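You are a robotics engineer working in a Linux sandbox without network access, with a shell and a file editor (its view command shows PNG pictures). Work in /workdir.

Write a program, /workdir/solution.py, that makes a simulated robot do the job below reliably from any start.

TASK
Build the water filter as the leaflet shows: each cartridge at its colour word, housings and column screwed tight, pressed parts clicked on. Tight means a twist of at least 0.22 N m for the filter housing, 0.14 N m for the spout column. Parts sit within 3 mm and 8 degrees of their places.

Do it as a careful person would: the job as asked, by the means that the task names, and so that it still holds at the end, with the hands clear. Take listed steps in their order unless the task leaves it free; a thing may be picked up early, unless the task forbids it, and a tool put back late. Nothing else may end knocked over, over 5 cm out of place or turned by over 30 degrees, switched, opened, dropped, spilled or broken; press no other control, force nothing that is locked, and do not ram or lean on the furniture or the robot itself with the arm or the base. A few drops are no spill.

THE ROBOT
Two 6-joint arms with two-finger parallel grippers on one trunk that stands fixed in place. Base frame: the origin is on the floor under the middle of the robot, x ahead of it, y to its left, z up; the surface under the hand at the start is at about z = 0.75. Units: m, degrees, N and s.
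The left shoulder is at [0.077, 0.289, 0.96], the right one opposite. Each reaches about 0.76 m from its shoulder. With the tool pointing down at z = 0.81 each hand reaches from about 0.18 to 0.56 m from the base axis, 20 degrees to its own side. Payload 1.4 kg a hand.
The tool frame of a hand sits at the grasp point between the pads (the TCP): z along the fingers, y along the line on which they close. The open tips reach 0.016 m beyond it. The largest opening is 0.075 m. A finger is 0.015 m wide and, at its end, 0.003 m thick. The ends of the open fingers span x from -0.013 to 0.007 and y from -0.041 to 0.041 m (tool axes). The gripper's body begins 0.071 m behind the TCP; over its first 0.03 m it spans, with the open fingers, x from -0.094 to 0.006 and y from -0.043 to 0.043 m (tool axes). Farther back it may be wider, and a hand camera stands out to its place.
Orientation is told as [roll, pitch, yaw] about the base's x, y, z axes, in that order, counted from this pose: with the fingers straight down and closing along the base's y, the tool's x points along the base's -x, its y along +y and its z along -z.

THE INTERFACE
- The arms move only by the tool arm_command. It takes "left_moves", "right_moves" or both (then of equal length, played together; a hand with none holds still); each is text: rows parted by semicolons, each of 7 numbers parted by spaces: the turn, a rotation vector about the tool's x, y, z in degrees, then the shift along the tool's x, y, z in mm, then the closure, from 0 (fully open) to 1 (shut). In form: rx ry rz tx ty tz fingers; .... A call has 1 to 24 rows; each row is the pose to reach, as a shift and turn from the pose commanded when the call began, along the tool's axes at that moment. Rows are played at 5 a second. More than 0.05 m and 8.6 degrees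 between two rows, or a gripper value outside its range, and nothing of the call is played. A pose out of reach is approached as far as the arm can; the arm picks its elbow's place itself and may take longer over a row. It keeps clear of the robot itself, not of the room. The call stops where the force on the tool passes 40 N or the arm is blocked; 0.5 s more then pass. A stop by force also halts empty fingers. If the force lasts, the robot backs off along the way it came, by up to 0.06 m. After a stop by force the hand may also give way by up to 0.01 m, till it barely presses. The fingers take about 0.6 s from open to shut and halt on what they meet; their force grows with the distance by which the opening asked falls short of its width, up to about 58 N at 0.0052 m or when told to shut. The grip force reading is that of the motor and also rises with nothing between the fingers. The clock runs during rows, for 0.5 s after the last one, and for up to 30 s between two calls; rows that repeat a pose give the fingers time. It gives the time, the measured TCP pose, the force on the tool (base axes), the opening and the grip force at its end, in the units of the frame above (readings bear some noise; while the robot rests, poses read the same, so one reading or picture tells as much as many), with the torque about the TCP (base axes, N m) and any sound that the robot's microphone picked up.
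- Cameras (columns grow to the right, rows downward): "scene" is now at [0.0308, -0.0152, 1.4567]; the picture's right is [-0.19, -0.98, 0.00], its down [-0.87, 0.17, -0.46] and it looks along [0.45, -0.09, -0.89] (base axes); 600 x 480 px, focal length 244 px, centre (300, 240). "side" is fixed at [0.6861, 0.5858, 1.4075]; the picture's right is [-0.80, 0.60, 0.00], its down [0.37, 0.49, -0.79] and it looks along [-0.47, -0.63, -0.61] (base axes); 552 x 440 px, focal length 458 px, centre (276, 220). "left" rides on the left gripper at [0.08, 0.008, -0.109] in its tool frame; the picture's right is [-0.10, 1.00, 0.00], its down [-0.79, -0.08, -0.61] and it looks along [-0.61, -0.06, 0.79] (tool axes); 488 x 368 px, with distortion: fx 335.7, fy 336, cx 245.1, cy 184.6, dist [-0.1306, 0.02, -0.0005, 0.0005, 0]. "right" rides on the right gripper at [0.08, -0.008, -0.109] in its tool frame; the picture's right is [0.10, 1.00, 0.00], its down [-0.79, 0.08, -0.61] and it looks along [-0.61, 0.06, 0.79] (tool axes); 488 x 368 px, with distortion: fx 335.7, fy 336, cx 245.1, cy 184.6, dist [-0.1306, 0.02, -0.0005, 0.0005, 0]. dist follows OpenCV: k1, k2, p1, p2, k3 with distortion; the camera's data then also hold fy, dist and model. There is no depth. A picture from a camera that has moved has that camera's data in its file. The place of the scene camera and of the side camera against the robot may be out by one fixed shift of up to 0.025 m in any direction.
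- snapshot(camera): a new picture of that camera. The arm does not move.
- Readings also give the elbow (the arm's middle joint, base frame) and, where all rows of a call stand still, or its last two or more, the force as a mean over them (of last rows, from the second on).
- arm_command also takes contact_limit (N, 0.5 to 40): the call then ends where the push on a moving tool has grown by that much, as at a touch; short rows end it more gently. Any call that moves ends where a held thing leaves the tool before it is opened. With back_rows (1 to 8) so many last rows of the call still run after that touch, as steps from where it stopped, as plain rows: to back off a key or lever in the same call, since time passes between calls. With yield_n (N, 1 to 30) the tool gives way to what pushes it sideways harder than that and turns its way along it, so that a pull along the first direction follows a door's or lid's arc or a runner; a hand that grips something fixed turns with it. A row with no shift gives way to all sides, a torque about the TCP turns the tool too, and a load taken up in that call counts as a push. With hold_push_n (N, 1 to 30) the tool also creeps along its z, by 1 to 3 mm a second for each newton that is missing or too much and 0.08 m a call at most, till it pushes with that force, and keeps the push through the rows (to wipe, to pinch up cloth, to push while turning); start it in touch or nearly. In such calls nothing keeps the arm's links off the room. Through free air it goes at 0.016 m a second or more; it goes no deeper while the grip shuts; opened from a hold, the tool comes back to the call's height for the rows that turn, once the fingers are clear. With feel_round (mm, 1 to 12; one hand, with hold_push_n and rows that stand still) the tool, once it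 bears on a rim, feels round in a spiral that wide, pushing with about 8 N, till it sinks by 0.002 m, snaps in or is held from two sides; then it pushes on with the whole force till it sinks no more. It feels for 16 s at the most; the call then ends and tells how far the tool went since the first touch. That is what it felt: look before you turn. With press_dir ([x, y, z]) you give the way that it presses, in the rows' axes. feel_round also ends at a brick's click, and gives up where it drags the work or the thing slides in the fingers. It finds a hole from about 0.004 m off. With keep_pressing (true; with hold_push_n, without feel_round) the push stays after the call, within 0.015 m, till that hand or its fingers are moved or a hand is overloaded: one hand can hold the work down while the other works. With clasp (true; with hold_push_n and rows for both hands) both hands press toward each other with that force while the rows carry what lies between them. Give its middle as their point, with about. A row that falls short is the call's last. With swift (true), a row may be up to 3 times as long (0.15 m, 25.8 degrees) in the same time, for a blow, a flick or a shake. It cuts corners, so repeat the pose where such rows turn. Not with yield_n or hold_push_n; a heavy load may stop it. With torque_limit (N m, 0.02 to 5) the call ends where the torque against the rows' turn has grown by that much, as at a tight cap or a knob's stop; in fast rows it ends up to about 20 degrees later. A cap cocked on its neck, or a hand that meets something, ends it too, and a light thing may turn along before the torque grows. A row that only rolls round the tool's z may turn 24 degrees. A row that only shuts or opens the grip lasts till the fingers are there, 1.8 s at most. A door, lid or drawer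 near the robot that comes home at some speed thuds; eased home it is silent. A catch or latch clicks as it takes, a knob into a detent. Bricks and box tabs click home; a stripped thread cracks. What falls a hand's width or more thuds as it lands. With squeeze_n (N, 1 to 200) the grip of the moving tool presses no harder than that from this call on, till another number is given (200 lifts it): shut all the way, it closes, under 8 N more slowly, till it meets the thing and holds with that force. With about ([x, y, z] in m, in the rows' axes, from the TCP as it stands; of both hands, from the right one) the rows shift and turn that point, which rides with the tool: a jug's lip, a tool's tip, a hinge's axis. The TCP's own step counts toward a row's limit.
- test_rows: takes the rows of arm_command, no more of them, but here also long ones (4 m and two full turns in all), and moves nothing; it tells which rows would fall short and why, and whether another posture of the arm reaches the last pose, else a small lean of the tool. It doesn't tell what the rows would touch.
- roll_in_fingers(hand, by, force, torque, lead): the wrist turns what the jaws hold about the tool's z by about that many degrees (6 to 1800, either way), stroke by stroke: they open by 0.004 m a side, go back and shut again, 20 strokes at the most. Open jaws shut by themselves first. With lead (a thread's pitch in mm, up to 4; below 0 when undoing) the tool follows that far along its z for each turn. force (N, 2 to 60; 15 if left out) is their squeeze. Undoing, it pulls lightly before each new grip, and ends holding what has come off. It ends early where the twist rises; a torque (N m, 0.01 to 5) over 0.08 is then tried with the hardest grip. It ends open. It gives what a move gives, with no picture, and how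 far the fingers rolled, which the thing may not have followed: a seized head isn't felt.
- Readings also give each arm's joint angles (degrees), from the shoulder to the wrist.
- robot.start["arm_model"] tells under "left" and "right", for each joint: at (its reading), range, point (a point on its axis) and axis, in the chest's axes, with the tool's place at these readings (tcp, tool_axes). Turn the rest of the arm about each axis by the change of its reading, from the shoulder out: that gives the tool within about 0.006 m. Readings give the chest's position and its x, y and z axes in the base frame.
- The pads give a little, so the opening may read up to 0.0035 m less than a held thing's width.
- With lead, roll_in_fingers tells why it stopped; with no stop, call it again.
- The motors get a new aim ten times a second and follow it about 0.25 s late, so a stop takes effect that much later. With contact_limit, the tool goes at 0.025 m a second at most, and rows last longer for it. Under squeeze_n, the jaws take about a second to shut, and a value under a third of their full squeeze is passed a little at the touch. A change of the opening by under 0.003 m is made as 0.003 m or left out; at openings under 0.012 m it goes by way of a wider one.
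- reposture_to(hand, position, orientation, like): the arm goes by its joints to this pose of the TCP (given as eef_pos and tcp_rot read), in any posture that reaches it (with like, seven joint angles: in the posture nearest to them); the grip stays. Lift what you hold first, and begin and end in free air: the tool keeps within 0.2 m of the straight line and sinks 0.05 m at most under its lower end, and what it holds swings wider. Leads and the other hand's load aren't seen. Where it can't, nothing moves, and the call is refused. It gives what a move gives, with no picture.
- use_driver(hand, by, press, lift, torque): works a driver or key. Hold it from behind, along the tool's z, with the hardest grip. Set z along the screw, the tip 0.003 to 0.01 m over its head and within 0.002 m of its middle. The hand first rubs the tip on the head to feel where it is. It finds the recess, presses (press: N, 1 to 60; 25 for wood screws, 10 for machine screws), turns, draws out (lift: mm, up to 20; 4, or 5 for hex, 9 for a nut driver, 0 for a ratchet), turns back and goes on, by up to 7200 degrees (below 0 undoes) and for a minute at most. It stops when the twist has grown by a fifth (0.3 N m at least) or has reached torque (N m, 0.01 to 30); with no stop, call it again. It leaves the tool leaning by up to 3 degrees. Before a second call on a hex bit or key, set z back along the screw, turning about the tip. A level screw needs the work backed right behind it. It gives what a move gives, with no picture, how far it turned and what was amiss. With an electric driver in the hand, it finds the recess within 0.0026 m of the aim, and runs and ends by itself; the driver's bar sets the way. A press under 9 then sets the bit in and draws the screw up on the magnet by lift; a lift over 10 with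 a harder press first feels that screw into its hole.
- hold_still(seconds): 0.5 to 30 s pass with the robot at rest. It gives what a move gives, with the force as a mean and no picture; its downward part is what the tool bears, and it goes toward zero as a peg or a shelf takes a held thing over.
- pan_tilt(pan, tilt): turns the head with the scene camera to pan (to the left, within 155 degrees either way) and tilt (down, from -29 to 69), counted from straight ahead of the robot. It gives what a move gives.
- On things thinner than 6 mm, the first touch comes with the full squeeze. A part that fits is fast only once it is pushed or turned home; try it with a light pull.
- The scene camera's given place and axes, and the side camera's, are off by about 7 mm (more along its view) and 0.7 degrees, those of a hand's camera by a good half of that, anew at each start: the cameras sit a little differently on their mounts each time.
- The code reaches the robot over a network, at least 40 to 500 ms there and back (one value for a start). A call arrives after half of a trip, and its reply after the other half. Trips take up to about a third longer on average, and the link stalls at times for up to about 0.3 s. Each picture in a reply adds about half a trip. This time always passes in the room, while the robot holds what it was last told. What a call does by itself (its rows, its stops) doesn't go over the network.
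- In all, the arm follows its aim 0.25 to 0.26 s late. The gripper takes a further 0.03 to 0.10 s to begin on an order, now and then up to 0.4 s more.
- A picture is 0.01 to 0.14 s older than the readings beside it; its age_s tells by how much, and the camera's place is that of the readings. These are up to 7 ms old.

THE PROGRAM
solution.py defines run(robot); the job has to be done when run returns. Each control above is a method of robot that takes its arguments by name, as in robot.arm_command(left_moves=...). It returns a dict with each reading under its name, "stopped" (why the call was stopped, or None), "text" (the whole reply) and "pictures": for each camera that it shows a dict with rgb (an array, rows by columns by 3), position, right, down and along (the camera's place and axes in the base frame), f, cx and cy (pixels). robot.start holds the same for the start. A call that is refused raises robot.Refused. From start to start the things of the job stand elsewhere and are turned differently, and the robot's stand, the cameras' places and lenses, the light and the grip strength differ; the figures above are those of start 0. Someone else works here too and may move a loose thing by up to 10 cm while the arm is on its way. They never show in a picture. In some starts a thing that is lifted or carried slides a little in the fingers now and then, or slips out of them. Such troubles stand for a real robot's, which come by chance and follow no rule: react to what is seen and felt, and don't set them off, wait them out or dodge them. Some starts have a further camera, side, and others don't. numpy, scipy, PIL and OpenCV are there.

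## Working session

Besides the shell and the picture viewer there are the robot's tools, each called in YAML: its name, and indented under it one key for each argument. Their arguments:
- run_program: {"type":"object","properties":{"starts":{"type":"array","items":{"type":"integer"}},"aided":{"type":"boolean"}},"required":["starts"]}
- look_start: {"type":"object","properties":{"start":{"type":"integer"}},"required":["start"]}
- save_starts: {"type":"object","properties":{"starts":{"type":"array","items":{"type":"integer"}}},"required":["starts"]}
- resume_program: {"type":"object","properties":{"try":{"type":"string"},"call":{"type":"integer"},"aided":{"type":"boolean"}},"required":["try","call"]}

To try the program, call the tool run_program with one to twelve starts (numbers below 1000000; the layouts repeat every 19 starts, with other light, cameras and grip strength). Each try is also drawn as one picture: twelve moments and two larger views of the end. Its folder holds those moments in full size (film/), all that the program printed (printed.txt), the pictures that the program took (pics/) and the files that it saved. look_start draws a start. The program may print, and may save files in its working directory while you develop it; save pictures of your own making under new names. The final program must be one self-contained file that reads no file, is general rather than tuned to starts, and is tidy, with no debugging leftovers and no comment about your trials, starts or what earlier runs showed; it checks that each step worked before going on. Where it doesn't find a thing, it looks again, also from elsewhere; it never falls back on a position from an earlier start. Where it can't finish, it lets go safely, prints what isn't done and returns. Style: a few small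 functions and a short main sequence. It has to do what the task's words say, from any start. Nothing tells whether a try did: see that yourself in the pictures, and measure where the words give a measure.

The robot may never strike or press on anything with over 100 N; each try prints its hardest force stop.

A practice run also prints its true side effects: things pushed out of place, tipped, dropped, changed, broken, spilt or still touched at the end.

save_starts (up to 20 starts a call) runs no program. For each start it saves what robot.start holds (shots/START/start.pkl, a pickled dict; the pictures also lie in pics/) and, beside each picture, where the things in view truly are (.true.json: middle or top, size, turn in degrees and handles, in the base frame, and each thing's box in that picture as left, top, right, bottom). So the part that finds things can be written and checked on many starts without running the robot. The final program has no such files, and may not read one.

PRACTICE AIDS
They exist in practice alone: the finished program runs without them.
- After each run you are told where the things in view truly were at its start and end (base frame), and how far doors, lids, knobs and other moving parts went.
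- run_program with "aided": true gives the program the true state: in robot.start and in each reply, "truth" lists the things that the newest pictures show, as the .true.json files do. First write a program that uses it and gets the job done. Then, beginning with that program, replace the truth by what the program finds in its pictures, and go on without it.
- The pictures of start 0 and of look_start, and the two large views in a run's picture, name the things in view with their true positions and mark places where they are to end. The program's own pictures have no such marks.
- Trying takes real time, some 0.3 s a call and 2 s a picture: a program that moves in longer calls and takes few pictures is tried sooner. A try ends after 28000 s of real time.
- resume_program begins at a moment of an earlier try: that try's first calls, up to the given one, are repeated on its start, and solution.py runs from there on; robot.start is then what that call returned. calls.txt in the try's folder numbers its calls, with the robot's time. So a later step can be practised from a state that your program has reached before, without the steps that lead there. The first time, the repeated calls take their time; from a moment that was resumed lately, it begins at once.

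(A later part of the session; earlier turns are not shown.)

```bash
cd /workdir; cat src/f_shapes.py src/hang.py src/dev.py
```

```text
# ---------------------------------------------------------------- the parts' shapes and how they are found

# Colour: its two chroma figures, their tolerance, and how red, green and blue change on leaving it (0: any way).
BLUE = (-.14, -.23, .13, (.9, 0, -.9))
ORANGE = (.3, .14, .11, (-1, 1, 0))
RED = (.5, 0, .2, (-1, 1, 0))
GREEN = (-.27, .19, .16, (1.3, -1.3, 0))
BLACK = (0, -.02, .12, BRIGHTER)
PALE = (0, 0, .07, (0, 0, 0))
MIRROR = (0, 0, 9, (0, 0, 0))
CLEAR = None


class Shape:
    """Upright drums (bottom, top, radius, colour) and tubes (centre line, radius, colour), in millimetres."""

    def __init__(self, drums=(), tubes=()):
        self.drums = [(low * MM, high * MM, radius * MM, colour) for low, high, radius, colour in drums]
        self.tubes = [(np.array(line) * MM, radius * MM, colour) for line, radius, colour in tubes]
        corners = [circle(UP * z, drum[2], 0, 12)[0] for drum in self.drums for z in drum[:2]]
        corners += [line + way * radius for line, radius, _ in self.tubes for way in (*np.eye(3), *-np.eye(3))]
        self.corners = np.vstack(corners)
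        self.height, self.radius = self.corners[:, 2].max(), norm(self.corners[:, :2], axis=1).max()

    def visible(self, points, eye):
        rays = points[:, None] + unit(eye - points)[:, None] * np.geomspace(MM, .12, 24)[:, None]
        away, z = norm(rays[..., :2], axis=2), rays[..., 2]
        hits = [(z > low - 1e-5) & (z < high + 1e-5) & (away < radius - MM / 10) for low, high, radius, _ in self.drums]
        return ~np.any(hits, axis=(0, 2)) if hits else np.ones(len(points), bool)

    def outline(self, eye):
        """The edges that show from the point eye."""
        lines, tubes = [], list(self.tubes)
        for k, (low, high, radius, colour) in enumerate(self.drums):
            if colour is CLEAR:
                continue
            count = 24 if radius > 8 * MM else 12
            top = circle(UP * high, radius, colour[3], count)
            covered = k + 1 < len(self.drums) and self.drums[k + 1][2] > radius - MM
            lines.append((*top[:2], np.tile(UP, (count, 1)), top[3]) if covered else top)
            if colour is not MIRROR and (k == 0 or any(colour[3])):
                lines.append(circle(UP * low, radius, colour[3], count))
            if high - low > 7 * MM:
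                count = 3 + int((high - low) / (12 * MM))
                tubes.append((np.linspace(low + 2 * MM, high - 2 * MM, count)[:, None] * UP, radius, colour))
        for line, radius, colour in tubes:
            along, toward = unit(np.gradient(line, axis=0)), eye - line
            toward -= along * (toward * along).sum(1, keepdims=True)
            for side in (-1, 1):
                out = unit(side * np.cross(along, unit(toward)) + toward * radius / (toward ** 2).sum(1, keepdims=True))
                lines.append((line + out * radius, along, out, np.ones((len(line), 3)) * colour[3]))
        outline = join(lines)
        shown = self.visible(outline[0], eye)
        return tuple(column[shown] for column in outline)

    def skin(self, eye):
        """Points on the faces that show from the point eye, by colour."""
        facing = np.arctan2(eye[1], eye[0]) + np.array([-.6, 0, .6])
        facing = np.c_[np.cos(facing), np.sin(facing), np.zeros(3)]
        patches = [(line + unit(eye - line) * radius, colour) for line, radius, colour in self.tubes]
        for low, high, radius, colour in self.drums:
            wall = [facing * radius + UP * (low + (high - low) * t) for t in (.3, .7)] * int(high - low > 7 * MM)
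            patches.append((np.vstack(wall + [circle(UP * (high + MM / 50), radius * .65, 0, 6)[0]]), colour))
        patches = [(points[self.visible(points, eye)], colour) for points, colour in patches if colour not in (CLEAR, MIRROR)]
        return [patch for patch in patches if len(patch[0])]


def arc(x, z, radius, start, end, count):
    return [(x + radius * np.cos(a), 0, z + radius * np.sin(a)) for a in rad(np.linspace(start, end, count))]


def cartridge(colour):
    return Shape([(0, 94, 19, colour), (94, 100, 19, PALE), (100, 108, 5.7, PALE)])


SHAPES = {
    'seal': Shape(tubes=[([(x, z, 2) for x, _, z in arc(0, 0, 25.8, 0, 350, 36)], 2.15, BLACK)]),
    'white cartridge': cartridge(PALE),
    'black cartridge': cartridge(BLACK),
    'orange cartridge': cartridge(ORANGE),
    'cap': Shape([(.8, 13.7, 11.8, BLUE)]),
    'housing': Shape([(0, 10, 27, BLUE), (10, 115, 26.5, CLEAR), (115, 132.5, 17, BLUE)]),
    'strainer': Shape([(1, 19.5, 6.4, PALE)]),
    'limiter': Shape([(1, 19.7, 6.2, RED)]),
    'elbow': Shape([(0, 34, 14.5, PALE), (34, 37, 12, PALE)],
                   [([(x, 0, 30) for x in (16, 18, 20)], 6.5, PALE), ([(x, 0, 30) for x in (23, 25, 27)], 5, PALE)]),
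    'column': Shape([(0, 55, 15, MIRROR), (55, 60, 9.5, PALE), (60, 73, 5.5, PALE)]),
    'knob': Shape([(.7, 16, 13, GREEN)]),
    'spout': Shape([(0, 27, 9.6, MIRROR), (27, 29.5, 7, PALE)],
                   [([(0, 0, z) for z in (36, 44, 52, 60)] + arc(21, 67.5, 21, 180, 90, 5) + [(31, 0, 88.5), (40, 0, 88.5)]
                     + arc(50, 75.5, 13, 90, 0, 4) + [(63, 0, 70), (63, 0, 65)], 4.2, MIRROR)]),
}


def likeness(view, colour):
    """How well each pixel has this colour, from 0 to 1. The dark grey fingers give the white balance."""
    if id(colour) not in view.maps:
        grey = np.median(view.rgb[-40:, 180:310], axis=(0, 1)) + 3
        r, g, b = np.moveaxis(view.rgb * grey.mean() / grey, 2, 0)
        total = r + g + b + 12
        like = np.exp(-(((r - g) / total - colour[0]) ** 2 + ((g - b) / total - colour[1]) ** 2) ** 2 / colour[2] ** 4)
        shade = total / cv2.blur(cv2.dilate(cv2.blur(total, (7, 7)), np.ones((41, 41))), (31, 31))
        if colour is BLACK or colour is PALE:
            like = like * np.interp(shade, (.3, .55), (1, 0)) if colour is BLACK else like * np.interp(shade, (.15, .3), (0, 1))
        view.maps[id(colour)] = like.astype(np.float32)
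    return view.maps[id(colour)]


def colour_score(view, shape, T, shifts=np.zeros((1, 3))):
    """For each shift of the pose T, how well the colours suit the shape."""
    good = count = 0
    for points, colour in shape.skin(carry(inv(T), view.pose[:3, 3])):
        pixels = view.project(carry(T, points) + shifts[:, None])
        seen = view.shows(pixels)
        good, count = good + (sample(likeness(view, colour), pixels) * seen).sum(1), count + seen.sum(1)
    return (good + .25) / (count + .5)


def fit(view, shape, T, doubt, reaches=(8, 4, 2)):
    """Fits a shape to a picture from near the pose T. Gives the pose, how well it suits and how much is in sight."""
    def outline(T):
        return shape.outline(carry(inv(T), view.pose[:3, 3]))

    T = T @ twist(adjust(view, T, doubt, lambda T, reach: edge_matches(view, outline(T), T, reach), reaches)[0])
    lines = outline(T)
    pixels, normals, contrast = view.edges(lines, T, 3)
    seen = np.isfinite(contrast)
    misses = ((view.project(lines[0], T) - pixels) * normals).sum(1)
    edges = np.minimum(contrast / .12, 1) * np.exp(-(misses / (.8 + .25 / norm(view.pose[:3, 3] - T[:3, 3]) * .4)) ** 2)
    return T, edges[seen].sum() / (seen.sum() + 3) * colour_score(view, shape, T)[0], seen.mean()

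COLLAR=Shape([(0,14,23,CLEAR)])
def hanging(view,seat):
    poses=[np.eye(4)]+[flat(0,0,0,a)@frame(turn(1,-rad(16.5)),np.array([-1,0,7.5])*MM)  for a in rad(np.arange(0,360,15))]
    ring=circle(UP*2.5*MM,26*MM,0,48)[0];out=[]
    for T in poses:
        p=carry(T,ring);px=view.project(p,seat);ok=COLLAR.visible(p,carry(inv(seat),view.pose[:3,3]))&view.shows(px);out.append(sample(view.grey,px)[ok].mean())
    out=np.array(out);k=out.argmin();return (None if k==0 else rad(15*(k-1))),out[0],out[1:].min()

import pickle,time,traceback
np.set_printoptions(precision=2,suppress=True,linewidth=200)
LOG=[];TRUTH={};_out=open('dev.txt','w')
def say(*a): print(*a,file=_out,flush=True)
def save(): pickle.dump(LOG,open('log.pkl','wb'))
def extra(r):
    return {k:v for k,v in r.items() if not(k.startswith(('left_','right_','chest','head')) or k in('text','time_s','truth','pictures','stopped') or 'allow a turn' in k or 'so far' in k)}
def truth(r,name): return [t for t in r.get('truth',[]) if name in t['name']]
class Spy:
    def __init__(s,robot): s.r=robot;s.start=robot.start;s.Refused=robot.Refused;s.n=0;s.last=robot.start;s.truth=robot.start.get('truth',[])
    def __getattr__(s,name):
        def call(**k):
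            r=getattr(s.r,name)(**k);s.n+=1;s.truth=r.get('truth',s.truth)
            if name=='snapshot': s.pic=r['pictures'][k['camera']]
            else:
                s.last=r;o={a:b for a,b in k.items() if not a.endswith('_moves')}
                LOG.append(('call',s.n,name,k,{a:b for a,b in r.items() if a!='pictures'}))
                if r.get('stopped') or extra(r): say('   #%d %.0fs'%(s.n,r['time_s']),name,o,r.get('stopped') or '',extra(r) or '')
            return r
        return call
_look=Hand.look
def look(h):
    v=_look(h);v.n=h.robot.n
    LOG.append(('snap',h.robot.n,h.side,dict(pic=h.robot.pic,q=h.q.copy(),mount=h.mount,x=h.rig.x.copy(),P=h.rig.P.copy(),width=h.width,truth=h.robot.truth)));return v
Hand.look=look
def snapx(rig):
    [l for l in LOG if l[0]=='snap'][-1][3]['x2']=rig.x.copy()
```

```bash
cd /workdir; cat src/explib.py src/exp13.py src/exp4.py src/exp6.py; cat off.py vis.py blob.py calls.py
```

```text
def calibrate(rig,H,first):
    sg=1 if H.side=='left' else -1;rims=base_rims(SOCKETS+[INLET,OUTLET])
    H.go(tool([.3,sg*.13-.05,.97],5,-sg*30));v=H.look();sc,B=seek_base(v)
    if first: rig.loosen_base(30,10,B)
    say(H.side,H.aligned,sc,rig.see_base(H,v,rims,(12,5,3,2),B),rig.x[48:]);c=rig.base()[:3,3];az=np.degrees(np.arctan2(*(c-H.root[:3,3])[[1,0]]))
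    for pit,dy,z,back in((10,-50,.92,.06),(25,0,.92,.07),(0,60,.92,.02),(40,-30,.9,.06),(15,30,.88,.02)):
        yaw=az+dy*-sg;T=tool(c*[1,1,0]+[-back*np.cos(rad(yaw)),-back*np.sin(rad(yaw)),z],pit,yaw)
        if not H.reaches(T): say('unreach');continue
        H.go(T);pre=inv(H.pose)@rig.base();v=H.look();ok=rig.see_base(H,v,rims,(10,4,2));snapx(rig);e=untwist(pre@inv(inv(H.pose)@rig.base()));say(ok,np.degrees(e[:3]),e[3:]*1000,(H.pose[:3,3]-T[:3,3])*1000)
    H.go(frame(p=[0,0,.1])@H.pose)
def home(H):
    sg=1 if H.side=='left' else -1;H.go(tool([.28,sg*.36,1.0],10,0))

RIMS=base_rims(SOCKETS+[INLET,OUTLET])
def up(T,z): return frame(p=[0,0,z])@T
def over(T,z): return up(T,max(0,z-T[2,3]))
def azim(H,p): return np.degrees(np.arctan2(*(np.array(p[:2])-H.root[:2,3])[::-1]))
def deg(T): x=untwist(T);return np.r_[np.degrees(x[:3]),x[3:]*1000].round(1)
def lean(T): return np.degrees(T[:2,2]).round(1)
def pick(H,name,p,g,pitch,yaw,squeeze,safe=.96,opening=None,doubt=spread((1,1,8),(6,6,1.5)),pyaw=np.pi):
    sh=SHAPES[name];T=flat(*p,pyaw);gp=lambda T:tool(carry(T,[0,0,g]),pitch,yaw)@frame(p=[0,0,-.01])
    H.closure=0;hover=up(gp(T),sh.height-g+.03)
    H.go(over(H.pose,safe),over(hover,safe),hover);v=H.look();T1,q,s=fit(v,sh,T,doubt,(14,8,4,2));say(name,'seen',q,s,(T1[:3,3]-p)*1000,lean(T1))
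    if q<.25: raise RuntimeError('not seen')
    T=flat(*T1[:3,3],np.arctan2(T1[1,0],T1[0,0]))
    if opening: H.jaws(opening)
    H.go(up(gp(T),.015),step=.02);H.go(gp(T),step=.008);say(' at grasp',(H.pose[:3,3]-gp(T)[:3,3])*1000)
    r=H.jaws(0,squeeze_n=squeeze);r=H.send([H.aim]*5);say(' width',H.width,r[H.side+'_gripper_force'])
    H.held=inv(H.pose)@T;H.held[1,3]=0;H.shape=sh
    H.go(up(H.pose,.04),step=.015);inhand(H)
def inhand(H):
    v=H.look();T,q,s=fit(v,H.shape,H.pose@H.held,spread((3,3,5),(3,3,2)));new=inv(H.pose)@T;say(' in hand q %.2f seen %.2f'%(q,s),deg(new@inv(H.held)),'lean',lean(T),'width',H.width)
    LOG[-1][3]['fit']=(H.shape,T)
    if q>.2:H.held=new
    v.hide(H.shape.corners,T);return v
def aimat(H,place,z,pitch,yaw):
    R=tool([0,0,0],pitch,yaw)[:3,:3];a=(R@H.held[:3,2]);ax=np.cross(a,UP);R=Rotation.from_rotvec(ax).as_matrix()@R
    return frame(R,carry(H.rig.base(),place)+UP*z-R@H.held[:3,3])
def off(H,place): return (carry(inv(H.rig.base())@H.pose@H.held,[0,0,0])-place)*1000
def bring(H,place,z,pitch,yaw,safe=.96,rims=RIMS,tol=1,dxy=(0,0,0)):
    T=aimat(H,place,z+.012,pitch,yaw);H.go(over(H.pose,safe),over(T,safe),T)
    H.rig.loosen_base(1,.4);b0=H.rig.base();v=inhand(H);ok=H.rig.see_base(H,v,rims,(8,4,2));snapx(H.rig);say(' base',ok,deg(inv(b0)@H.rig.base()),'off',off(H,place))
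    place=place+np.array(dxy)*MM;T=aimat(H,place,z,pitch,yaw)
    for k in range(6):
        H.go(T,step=.006);e=off(H,place);say('  off',e,lean(H.pose@H.held))
        if norm(e[:2])<tol:break
        if k<5:H.go(up(T,.008))
def state(H,place,tag):
    r=H.reply;say(' ',tag,off(H,place),'lean',lean(H.pose@H.held),'F',r[H.side+'_ft_force'],r[H.side+'_ft_torque'],'w',H.width,'stop',r['stopped'])
def press(H,n,rows=10,**k):
    d=H.pose[:3,:3].T@-UP
    return H.send([H.aim]*rows,hold_push_n=n,press_dir=[round(float(x),4) for x in d],**k)
def leave(H,opening,dz=.05):
    H.jaws(opening);H.send([H.aim]*2);T=up(H.pose,dz);H.go(T,step=.015);say('  left',(H.pose[:3,3]-T[:3,3])*1000)
def tr(H,*names):
    H.look()
    for n in names: say('  truth',[(t['name'],t['centre'],t['yaw'],t['tilt'],t['foot_top_z']) for t in truth({'truth':H.robot.truth},n)])
def mark(L,R): LOG.append(('mark',L.robot.n,L.rig.x.copy(),L.rig.P.copy(),[dict((k,v) for k,v in vars(H).items() if k in('way','read','q','closure','trust','aligned','aim','mount','held')) for H in(L,R)]));say('MARK',L.robot.n)
def resume(robot,blob):
    robot=Spy(robot);n,x,P,hs=pickle.loads(zlib.decompress(base64.b85decode(blob)));robot.n=n;rig=Rig();rig.x,rig.P=x,P;out=[]
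    for side,d in zip(('left','right'),hs):
        H=Hand.__new__(Hand);H.robot,H.rig,H.side,H.root=robot,rig,side,Rig.ROOT[side];vars(H).update(d)
        if side+'_width' in robot.start: H.note(robot.start)
        else: H.width=OPEN*(1-H.closure)
        out.append(H)
    return robot,rig,*out
def run(robot):
    try: main(robot)
    except Exception: say(traceback.format_exc());print('EXC')
    for l in LOG:
        if l[0]=='snap' and 'fit' in l[3]: l[3]['fit']=([k for k,v in SHAPES.items() if v is l[3]['fit'][0]][0],l[3]['fit'][1])
    save()
def push(H,T,place,n,rest=4):
    p=carry(H.pose@H.held,[0,0,0]);T=T.copy();T[2,3]+=p[2]-carry(T@H.held,[0,0,0])[2]
    return H.play(H.strain(T,carry(T@H.held,[0,0,0]),-UP*n)+FRICTION*np.sign(H.rig.joints(H.side,up(T,-.01))-H.rig.joints(H.side,T))*(n>0),rest=rest)
def pecks(H,S,entry,depth,pit,yaw,offs):
    for o in offs:
        d=inv(H.rig.base())[:3,:3]@turn(2,rad(yaw))@np.array([o[0],o[1],0])*MM
        H.go(aimat(H,S+d,entry+.012,pit,yaw));H.go(aimat(H,S+d,entry+.003,pit,yaw),step=.004);e=off(H,S)
        H.go(aimat(H,S+d,entry-depth,pit,yaw),step=.002,free=False);state(H,S,f'peck {o} {e}')
        if o is not offs[-1]: H.go(up(H.pose,.01),free=False)
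def hover(H,S,z,pit,yaw,safe,rims):
    T=aimat(H,S,z+.012,pit,yaw);H.go(over(H.pose,safe),over(T,safe),T);H.rig.loosen_base(1,.4);b0=H.rig.base();v=inhand(H);ok=H.rig.see_base(H,v,rims,(8,4,2));snapx(H.rig);say(' base',ok,deg(inv(b0)@H.rig.base()),'off',off(H,S))
def peer(H,p,d,pit,yaw): 
    T=tool(p,pit,yaw)@frame(p=[0,0,-d]);H.go(over(H.pose,T[2,3]),T);return H.look()
def pick2(H,name,p,g,pitch,yaw,squeeze,safe=.96,opening=None,doubt=spread((1,1,8),(6,6,1.5)),pyaw=np.pi):
    sh=SHAPES[name];T=flat(*p,pyaw);gp=lambda T:tool(carry(T,[0,0,g]),pitch,yaw)@frame(p=[0,0,-.01 if g<.04 else -.004])
    H.closure=0;hover=gp(T)@frame(p=[0,0,-.065])
    H.go(over(H.pose,safe),over(hover,safe),hover);v=H.look();T1,q,s=fit(v,sh,T,doubt,(14,8,4,2));say(name,'seen',q,s,(T1[:3,3]-p)*1000,lean(T1),np.degrees(np.arctan2(T1[1,0],T1[0,0])));LOG[-1][3]['fit']=(sh,T1)
    if q<.2: raise RuntimeError('not seen')
    T=flat(*T1[:3,3],np.arctan2(T1[1,0],T1[0,0]))
    if opening: H.jaws(opening)
    H.go(gp(T)@frame(p=[0,0,-.02]),step=.02);H.go(gp(T),step=.008);say(' at grasp',(H.pose[:3,3]-gp(T)[:3,3])*1000)
    r=H.jaws(0,squeeze_n=squeeze);r=H.send([H.aim]*5);say(' width',H.width,r[H.side+'_gripper_force'])
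    H.held=inv(H.pose)@T;H.held[1,3]=0;H.shape=sh
    H.go(up(H.pose,.04),step=.015);inhand(H)
def grasp_at(T,g,pit,yaw): return tool(carry(T,[0,0,g]),pit,yaw)@frame(p=[0,0,-.01])
def take(H,name,p,g,pit,yaw,squeeze,opening,pyaw=np.pi,keyed=False,safe=.93):
    sh=SHAPES[name];T=flat(*p,pyaw);H.closure=0;hover=up(grasp_at(T,g,pit,yaw),sh.height-g+.035)
    H.go(over(H.pose,safe),over(hover,safe),hover);v=H.look()
    if name=='knob':
        sft=np.array([(x,y,0) for x in range(-120,120,4) for y in range(-120,120,4)])*MM;sc=colour_score(v,sh,T,sft);best=sft[sc>sc.max()-.03].mean(0);say('knob shift',best*1000,sc.max());T=frame(p=best)@T
        if norm(best)>.02: hover=frame(p=best)@hover;H.go(hover);v=H.look()
    T1,q,s=fit(v,sh,T,spread((1,1,8),(6,6,1)),(14,8,4,2));say(name,'seen %.2f'%q,(T1[:3,3]-T[:3,3])*1000,lean(T1),np.degrees(np.arctan2(T1[1,0],T1[0,0])));LOG[-1][3]['fit']=(sh,T1)
    T=flat(*T1[:3,3],np.arctan2(T1[1,0],T1[0,0]))
    if keyed: yaw=np.degrees(np.arctan2(-T[1,0],-T[0,0]))
    G=grasp_at(T,g,pit,yaw);H.closure=1-opening/OPEN;H.go(up(G,sh.height-g+.015),step=.02);H.go(G,step=.008);say(' at grasp',(H.pose[:3,3]-G[:3,3])*1000)
    r=H.jaws(0,squeeze_n=squeeze);r=H.send([H.aim]*5);say(' width',H.width,r[H.side+'_gripper_force'])
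    H.held=inv(H.pose)@T;H.held[1,3]-=carry(H.held,[0,0,g])[1];H.shape=sh
    H.go(up(H.pose,.04),step=.01);inhand(H)
J2=np.array([0,1.,0,0,0,0])
def enter(H,S,entry,pit,yaw,depth=.007,need=.004):
    T=aimat(H,S,entry,pit,yaw);f=lambda q:carry(H.rig.tool(H.side,q)@H.held,[0,0,0]);q=H.rig.joints(H.side,T);goal=f(q);line=(f(q+J2*1e-3)-goal)/1e-3;rate=-line[2];line/=rate;bias=np.zeros(3);E=[]
    offs=[(0,0),(0,0),(1.5,0),(-1.5,0),(0,1.5),(0,-1.5)];k=0
    for n in range(30):
        o=turn(2,rad(yaw))@[*offs[k],0]*MM;P=frame(p=o+bias-line*.004)@T;H.go(up(P,.012),P,step=.006)
        at=f(H.q);miss=at+line*(at[2]-goal[2])-goal-o;E.append(miss[:2].round(4)*1000)
        if norm(miss)>.0011: bias-=.4*miss;continue
        a=H.aim.copy();a[1]=H.q[1]+FRICTION[1];H.send([a+J2*(at[2]-goal[2]+depth)/rate*j/4 for j in(1,2,3,4,4)]);say('    ',*E);E=[];state(H,S,f'peck {offs[k]}')
        if f(H.q)[2]<goal[2]-need: return True
        k+=1
        if k==len(offs): return False
        H.go(up(H.pose,.008),free=False)
def force(H,S,pit,yaw,forces):
    T=aimat(H,S,0,pit,yaw)
    for n in forces:
        r=push(H,T,S,n,3);state(H,S,f'push {n}')
        if r.get('heard'): break
    push(H,T,S,0,2);state(H,S,'eased')
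def pull(H,S,n=-4):
    T=H.pose;H.play(H.strain(T,carry(T@H.held,[0,0,0]),-UP*n)+FRICTION*np.sign(H.rig.joints(H.side,up(T,.01))-H.q),rest=2);state(H,S,f'pull {n}')
def rowsto(H,Ts):
    back=inv(forward(H.aim));rows=[]
    for T in Ts:
        x=untwist(back@inv(H.root)@T);rows.append(' '.join(f'{v:.3f}' for v in (*np.degrees(x[:3]), *x[3:] / MM, H.closure)))
    return '; '.join(rows)
def main(robot):
    import re
    robot,rig,L,R=resume(robot,BLOB);H=R;pit=5;RS=base_rims(SOCKETS)
    H.go(over(H.pose,.93),tool([.36,-.25,.93],10,0))
    for p,y in((-30,0),(-15,0),(0,0),(5,0),(10,0),(20,0),(30,0),(45,0),(0,45),(30,45),(0,90),(30,90),(30,-90),(0,-110)):
        out=[]
        for z in(.77,.785,.8,.83,.86,.89):
            xs=np.arange(.35,.135,-.01);t=robot.r.test_rows(right_moves=rowsto(H,[tool([.35,-.25,.88],p,y)]+[tool([x,-.25,z],p,y) for x in xs]))['text'];m=re.search(r"\(row (\d+): (.*?); short by ([0-9.]+)",t)
            out.append('%.3f%s'%(xs[int(m[1])-2]+float(m[3]),'' if 'body' in m[2] else '*') if m else '-')
        say(p,y,*out)
    take(H,'knob',(.309,-.369,.754),.011,pit,-10,50,.05);hover(H,PIN,.011,pit,20,.93,RS);enter(H,PIN,.0095,pit,20);force(H,PIN,pit,20,(4,8,12,16,20,25));inhand(H);leave(H,.05,.05);H.look();mark(L,R)
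    pit=25;take(H,'column',(.4425,-.317,.754),.042,pit,0,30,.052);hover(H,OUTLET,.021,pit,85,.93,RS);enter(H,OUTLET,.0112,pit,85,.005,-1);mark(L,R)
    def stroke(z,n,**k):
        aims=[]
        for y in np.linspace(85,-25,17)[1:]:
            T=aimat(H,OUTLET,z,pit,y);T0=aimat(H,OUTLET,z,pit,y+1);aims.append(H.strain(T,carry(T@H.held,[0,0,0]),-UP*n)+FRICTION*np.sign(H.rig.joints(H.side,T)-H.rig.joints(H.side,T0)))
        H.play(*aims,**k);state(H,OUTLET,'stroke')
    stroke(.0112,2);pull(H,OUTLET);inhand(H);z=off(H,OUTLET)[2]*MM
    if z>.016: return
    for k in range(13):
        H.play(H.q);H.jaws(.045);H.send([H.aim]);H.go(aimat(H,OUTLET,z,pit,85));v=H.look();C,q,s=fit(v,SHAPES['column'],rig.base()@frame(p=OUTLET+UP*z),spread(.05,(1,1,3)));z=carry(inv(rig.base())@C,-OUTLET*[0,0,1])[2]
        say(k,'col q %.2f z %.1f'%(q,z*1000),[(t['yaw'],t['foot_top_z']) for t in truth({'truth':robot.truth},'column')]);H.jaws(0,squeeze_n=20);H.send([H.aim]*3);stroke(z,0,torque_limit=.15)
        if H.reply['stopped']: break
    mark(L,R)
    for sq in(20,30):
        H.play(H.q);H.jaws(.045);H.send([H.aim]);H.go(aimat(H,OUTLET,z,pit,40));H.jaws(0,squeeze_n=sq);H.send([H.aim]*3)
        for y in(37,34,31,28): H.go(aimat(H,OUTLET,z,pit,y),free=False);state(H,OUTLET,f'sq {sq} y {y} {np.degrees(np.arctan2(-H.pose[1,0],-H.pose[0,0])):.1f}')
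        H.look();say([(t['yaw'],t['foot_top_z']) for t in truth({'truth':robot.truth},'column')])
    H.play(H.q);leave(H,.05,.07);mark(L,R)
    pit=30;take(H,'spout',(.418,-.441,.754),.055,pit,0,50,.04,keyed=True,safe=.95);mark(L,R)
    S=OUTLET+UP*.060;hover(H,S,.013,pit,0,.96,RS);enter(H,S,.013,pit,0);force(H,S,pit,0,(4,8,12,16,20,25));inhand(H);leave(H,.04,.06);H.look();mark(L,R)
def lowtip(R): return -(R@np.array([[.007,0,.016],[-.006,0,.016]]).T)[2].min()
def seal_fit(H,wide=1):
    v=H.look();T,q,s=fit(v,H.shape,H.pose@H.held,spread((6*wide,6*wide,1),(3*wide,3*wide,2*wide)),(16,8,4,2));new=inv(H.pose)@T;say(' in hand q %.2f seen %.2f'%(q,s),deg(new@inv(H.held)),'lean',lean(T),'width',H.width,'rel',new[:3,3]*1000)
    LOG[-1][3]['fit']=(H.shape,T)
    if q>.2:H.held=new
    v.hide(H.shape.corners,T);return v
def place_seal(H,S,pit,tilt,side_err=0):
    c=carry(H.rig.base(),S);yaw=azim(H,c);T=aimat(H,S,.04,pit,yaw);H.go(over(H.pose,.9),over(T,.9),T)
    H.rig.loosen_base(1,.4);v=seal_fit(H);say('base',H.rig.see_base(H,v,base_rims([s for s in SOCKETS+[INLET,OUTLET] if s is not S]),(8,4,2)));snapx(H.rig)
    c=carry(H.rig.base(),S);T=aimat(H,S,0,pit,yaw);far=unit((c-T[:3,3])*[1,1,0]);ax=np.cross(UP,far)
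    T=frame(p=c)@twist([*ax*rad(tilt),0,0,0])@frame(p=-c)@T
    T[2,3]=c[2]+.014+lowtip(T[:3,:3])+.001;T[:3,3]+=ax*side_err*MM
    for e,h in((4,14),(4,5),(-2.5,0)):
        H.go(frame(p=far*e*MM+UP*h*MM)@T,step=.004,free=h>5);state(H,S,(e,h))
    seal_fit(H);H.jaws(.016);H.send([H.aim]*2);H.look();H.go(up(H.pose,.04),step=.01);tr(H,'seal')
def pick_seal(H,p,pit,yaw,sg):
    def gp(S):
        R=tool([0,0,0],pit,yaw)[:3,:3];w=carry(S,np.array([0,0,.002]))+sg*.0258*unit(R[:,1]-S[:3,2]*(R[:,1]@S[:3,2]))
        T=frame(R,w-R@[-.002,0,.013]);T[2,3]=w[2]-.0035+lowtip(R);return T
    S=flat(*p);T=gp(S);H.closure=.7;H.go(over(H.pose,.9),over(T,.9),up(T,.04));v=H.look();S,q,s=fit(v,SHAPES['seal'],S,spread((5,5,1),(6,6,2)),(14,8,4,2));LOG[-1][3]['fit']=(SHAPES['seal'],S);say('seal',S[:3,3]*1000,lean(S),q)
    T=gp(S);H.go(up(T,.012));H.go(T,step=.005,free=False);say('at',(H.pose[:3,3]-T[:3,3])*1000);H.jaws(0,squeeze_n=8);H.send([H.aim]*4);say('w',H.width)
    H.held=inv(H.pose)@S;H.held[1,3]=-sg*.0258;H.go(up(H.pose,.05),step=.015);say('w',H.width)
def main(robot):
    robot,rig,L,R=resume(robot,BLOB);R.shape=SHAPES['seal'];R.width=.005
    R.held=frame(tool([0,0,0],25,0)[:3,:3].T,[-.002,-.0258,.009])
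    place_seal(R,SOCKETS[1],25,12);mark(L,R)
    pick_seal(R,(.505,-.244,.761),20,8,1);place_seal(R,SOCKETS[0],20,12,2);mark(L,R)
    pick_seal(R,(.505,-.424,.761),20,-20,1);place_seal(R,SOCKETS[2],20,3);mark(L,R)
def main(robot):
    robot,rig,L,R=resume(robot,BLOB);H=R
    for k,mode in((2,'B'),(1,'A'),(0,'B')):
        c=carry(rig.base(),SOCKETS[k]);H.closure=.72;H.go(tool(c+[0,0,.065],20,azim(H,c)))
        v=H.look();rig.loosen_base(1,.4);say(rig.see_base(H,v,base_rims([INLET,OUTLET]),(8,4,2)));seat=rig.base()@frame(p=SOCKETS[k]);a,s0,s1=hanging(v,seat);say('hang',a and np.degrees(a),s0,s1)
        d=-seat[:3,:3]@[np.cos(a),np.sin(a),0];yaw=np.degrees(np.arctan2(d[1],d[0]))+90;yaw=azim(H,c)+(yaw-azim(H,c)+90)%180-90
        def at(r,z,pit):
            Rm=tool([0,0,0],pit,yaw)[:3,:3];return frame(Rm,seat[:3,3]+d*r*MM+UP*z*MM-Rm@[.002,0,.016])
        pit=[p for p in range(0,60,5) if H.reaches(at(25,30,p))][0];say('yaw',yaw,'pit',pit)
        def go(r,z):
            H.go(at(r,z,pit),step=.003,free=z>20);tip=carry(H.pose,[.002,0,.016])-seat[:3,3];say('  ',r,z,tip@d*1000,tip[2]*1000,H.reply['right_ft_force'],H.width)
        if mode=='B':
            H.go(at(22.5,30,pit));go(22.5,0);H.jaws(0,squeeze_n=3);H.send([H.aim]*4);H.look();go(22.5,9);H.look();go(22.5,-1);H.look();H.jaws(.021)
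        else:
            H.closure=0;H.go(at(-4,30,pit));go(-4,0);go(-15,0);H.look();go(-15,9);H.look();go(-15,-1);H.look();go(-4,1)
        H.go(up(H.pose,.045),step=.01);tr(H,'seal');mark(L,R)
import glob,pickle,time,sys
for f in sorted(glob.glob('/workdir/src/[a-z]_*.py')): exec(compile(open(f).read(),f,'exec'))
from vis import show,tile
np.set_printoptions(precision=2,suppress=True,linewidth=200)
class H_: pass
def load(run): return pickle.load(open(f'/workdir/runs/{run}/log.pkl','rb'))
def mkview(l,x=None):
    d=l[3];rig=Rig();rig.x=(d.get('x2',d['x']) if x is None else x).copy();rig.P=d['P'].copy();h=H_();h.side=l[2];h.q=d['q'];h.mount=d['mount'];h.width=d['width']
    v=View(d['pic'],rig.camera(h));v.rig=rig;v.hand=h;v.tool=rig.tool(h.side,h.q);v.raw=d['pic']['rgb'];v.truth=d['truth'];v.n=l[1];v.side=l[2]
    for piece in finger_body(h.width,-1)+finger_body(h.width,1): v.hide(piece,v.tool)
    v.hide(np.array([(x,y,z) for x in(12,-60) for y in(-75,75) for z in(-50,-70)])*MM,v.tool)
    return v
def views(run): return [mkview(l) for l in load(run) if l[0]=='snap']
def label(im,t): 
    im=np.ascontiguousarray(im);cv2.putText(im,str(t),(4,18),0,.6,(255,255,0),2);return im
def mosaic(V,cols=4,s=1,out='v/a.png',pts=lambda v:()):
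    tile([label(show(v.raw,None,s,gain=200/np.percentile(v.raw,97),pts=pts(v))[::-1,::-1],f'{k} #{v.n}') for k,v in V],out,cols)
def fitted(run,sel=None,cols=4,s=1,out='v/a.png'):
    S=[l for l in load(run) if l[0]=='snap'];V=[]
    for k,l in enumerate(S):
        if sel is None or k in sel: v=mkview(l);v.fit=l[3].get('fit');V.append((k,v))
    def pts(v):
        if not v.fit: return ()
        sh,T=SHAPES[v.fit[0]],v.fit[1];return [(v.project(sh.outline(carry(inv(T),v.pose[:3,3]))[0],T),(255,0,255))]
    mosaic(V,cols,s,out,pts);return len(S)
import numpy as np, cv2, pickle
from scipy.spatial.transform import Rotation as Ro
np.set_printoptions(precision=4,suppress=True,linewidth=200)
R0=np.diag([-1.,1,-1])
def rpy2R(r): return Ro.from_euler('xyz',r,degrees=True).as_matrix()@R0
def T_(R,p):
    T=np.eye(4);T[:3,:3]=R;T[:3,3]=p;return T
def ortho(M):
    u,_,v=np.linalg.svd(M);return u@v
def camT(pic): return T_(ortho(np.array([pic['right'],pic['down'],pic['along']]).T),pic['position'])
def toolT(r,h): return T_(rpy2R(r[h+'_tcp_rot']),r[h+'_eef_pos'])
def expT(x): return T_(Ro.from_rotvec(x[:3]).as_matrix(),x[3:6])
def logT(T): return np.r_[Ro.from_matrix(T[:3,:3]).as_rotvec(),T[:3,3]]
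def proj(pic,T,P):
    c=(np.asarray(P)-T[:3,3])@T[:3,:3]; x=c[...,0]/c[...,2]; y=c[...,1]/c[...,2]
    k1,k2,p1,p2,k3=pic.get('dist',np.zeros(5)); r2=x*x+y*y; s=1+k1*r2+k2*r2*r2
    return np.stack([pic['f']*(x*s+2*p1*x*y+p2*(r2+2*x*x))+pic['cx'],pic.get('fy',pic['f'])*(y*s+p1*(r2+2*y*y)+2*p2*x*y)+pic['cy']],-1)
def rays(pic,T,uv):
    K=np.array([[pic['f'],0,pic['cx']],[0,pic.get('fy',pic['f']),pic['cy']],[0,0,1]])
    n=cv2.undistortPoints(np.asarray(uv,float).reshape(-1,1,2),K,np.array(pic.get('dist',np.zeros(5)),float)).reshape(-1,2)
    return np.c_[n,np.ones(len(n))]@T[:3,:3].T
def onplane(pic,T,uv,z):
    d=rays(pic,T,uv); return T[:3,3]+d*((z-T[2,3])/d[:,2:3])
def snaps(path):
    return [(l[1],l[2],l[3],l[4]['pictures'][l[1]]) for l in pickle.load(open(path,'rb')) if l[0]=='snap']
def show(rgb,out,s=3,box=None,grid=None,gain=1.5,pts=()):
    im=np.clip(rgb*float(gain),0,255).astype(np.uint8); x0,y0,x1,y1=box or (0,0,im.shape[1],im.shape[0])
    im=cv2.resize(im[y0:y1,x0:x1],None,fx=s,fy=s,interpolation=cv2.INTER_CUBIC)
    for P,col in pts:
        for u,v in np.reshape(P,(-1,2)):
            if np.isfinite(u+v) and abs(u)+abs(v)<1e4: cv2.circle(im,(int(((u-x0+.5)*s-.5)*16),int(((v-y0+.5)*s-.5)*16)),14,col,-1,cv2.LINE_AA,4)
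    if grid:
        for x in range(-(-x0//grid)*grid,x1,grid): cv2.putText(im,str(x),(int((x-x0+.5)*s),12),0,.4,(255,255,0)); cv2.line(im,(int((x-x0+.5)*s),0),(int((x-x0+.5)*s),20),(255,255,0))
        for y in range(-(-y0//grid)*grid,y1,grid): cv2.putText(im,str(y),(0,int((y-y0+.5)*s)),0,.4,(255,255,0)); cv2.line(im,(0,int((y-y0+.5)*s)),(20,int((y-y0+.5)*s)),(255,255,0))
    if out: cv2.imwrite(out,im[...,::-1])
    return im
def tile(ims,out,cols,rot=False):
    h=max(i.shape[0] for i in ims);w=max(i.shape[1] for i in ims)
    W=np.zeros((h*(-(-len(ims)//cols)),w*cols,3),np.uint8)
    for k,i in enumerate(ims):
        if rot: i=i[::-1,::-1]
        W[k//cols*h:k//cols*h+i.shape[0],k%cols*w:k%cols*w+i.shape[1]]=i
    cv2.imwrite(out,W[...,::-1])
import pickle,sys,zlib,base64
L=pickle.load(open(f'/workdir/runs/{sys.argv[1]}/log.pkl','rb'));m=[l for l in L if l[0]=='mark' and l[1]==int(sys.argv[2])][0]
open('/workdir/src/blob.py','w').write('BLOB=%r\n'%base64.b85encode(zlib.compress(pickle.dumps(m[1:]))))
import pickle,sys
L=pickle.load(open(f'/workdir/runs/{sys.argv[1]}/log.pkl','rb'));want=set()
for a in sys.argv[2:]:
    a=a.split('-');want|=set(range(int(a[0]),int(a[-1])+1))
for l in L:
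    if l[0]=='call' and l[1] in want:
        k,r=l[3],l[4];side='left' if 'left_moves' in k or k.get('hand')=='left' else 'right';rows=k.get(side+'_moves','').split(';')
        print(l[1],r['time_s'],side[0],len(rows),' '.join('%.1f'%float(x) for x in rows[-1].split()),{a:b for a,b in k.items() if 'moves' not in a and a!='press_dir'} or '',r[side+'_eef_pos'],r[side+'_tcp_rot'],r[side+'_ft_force'],r[side+'_width'],r[side+'_gripper_force'],(r['stopped'] or '')[:60])
```

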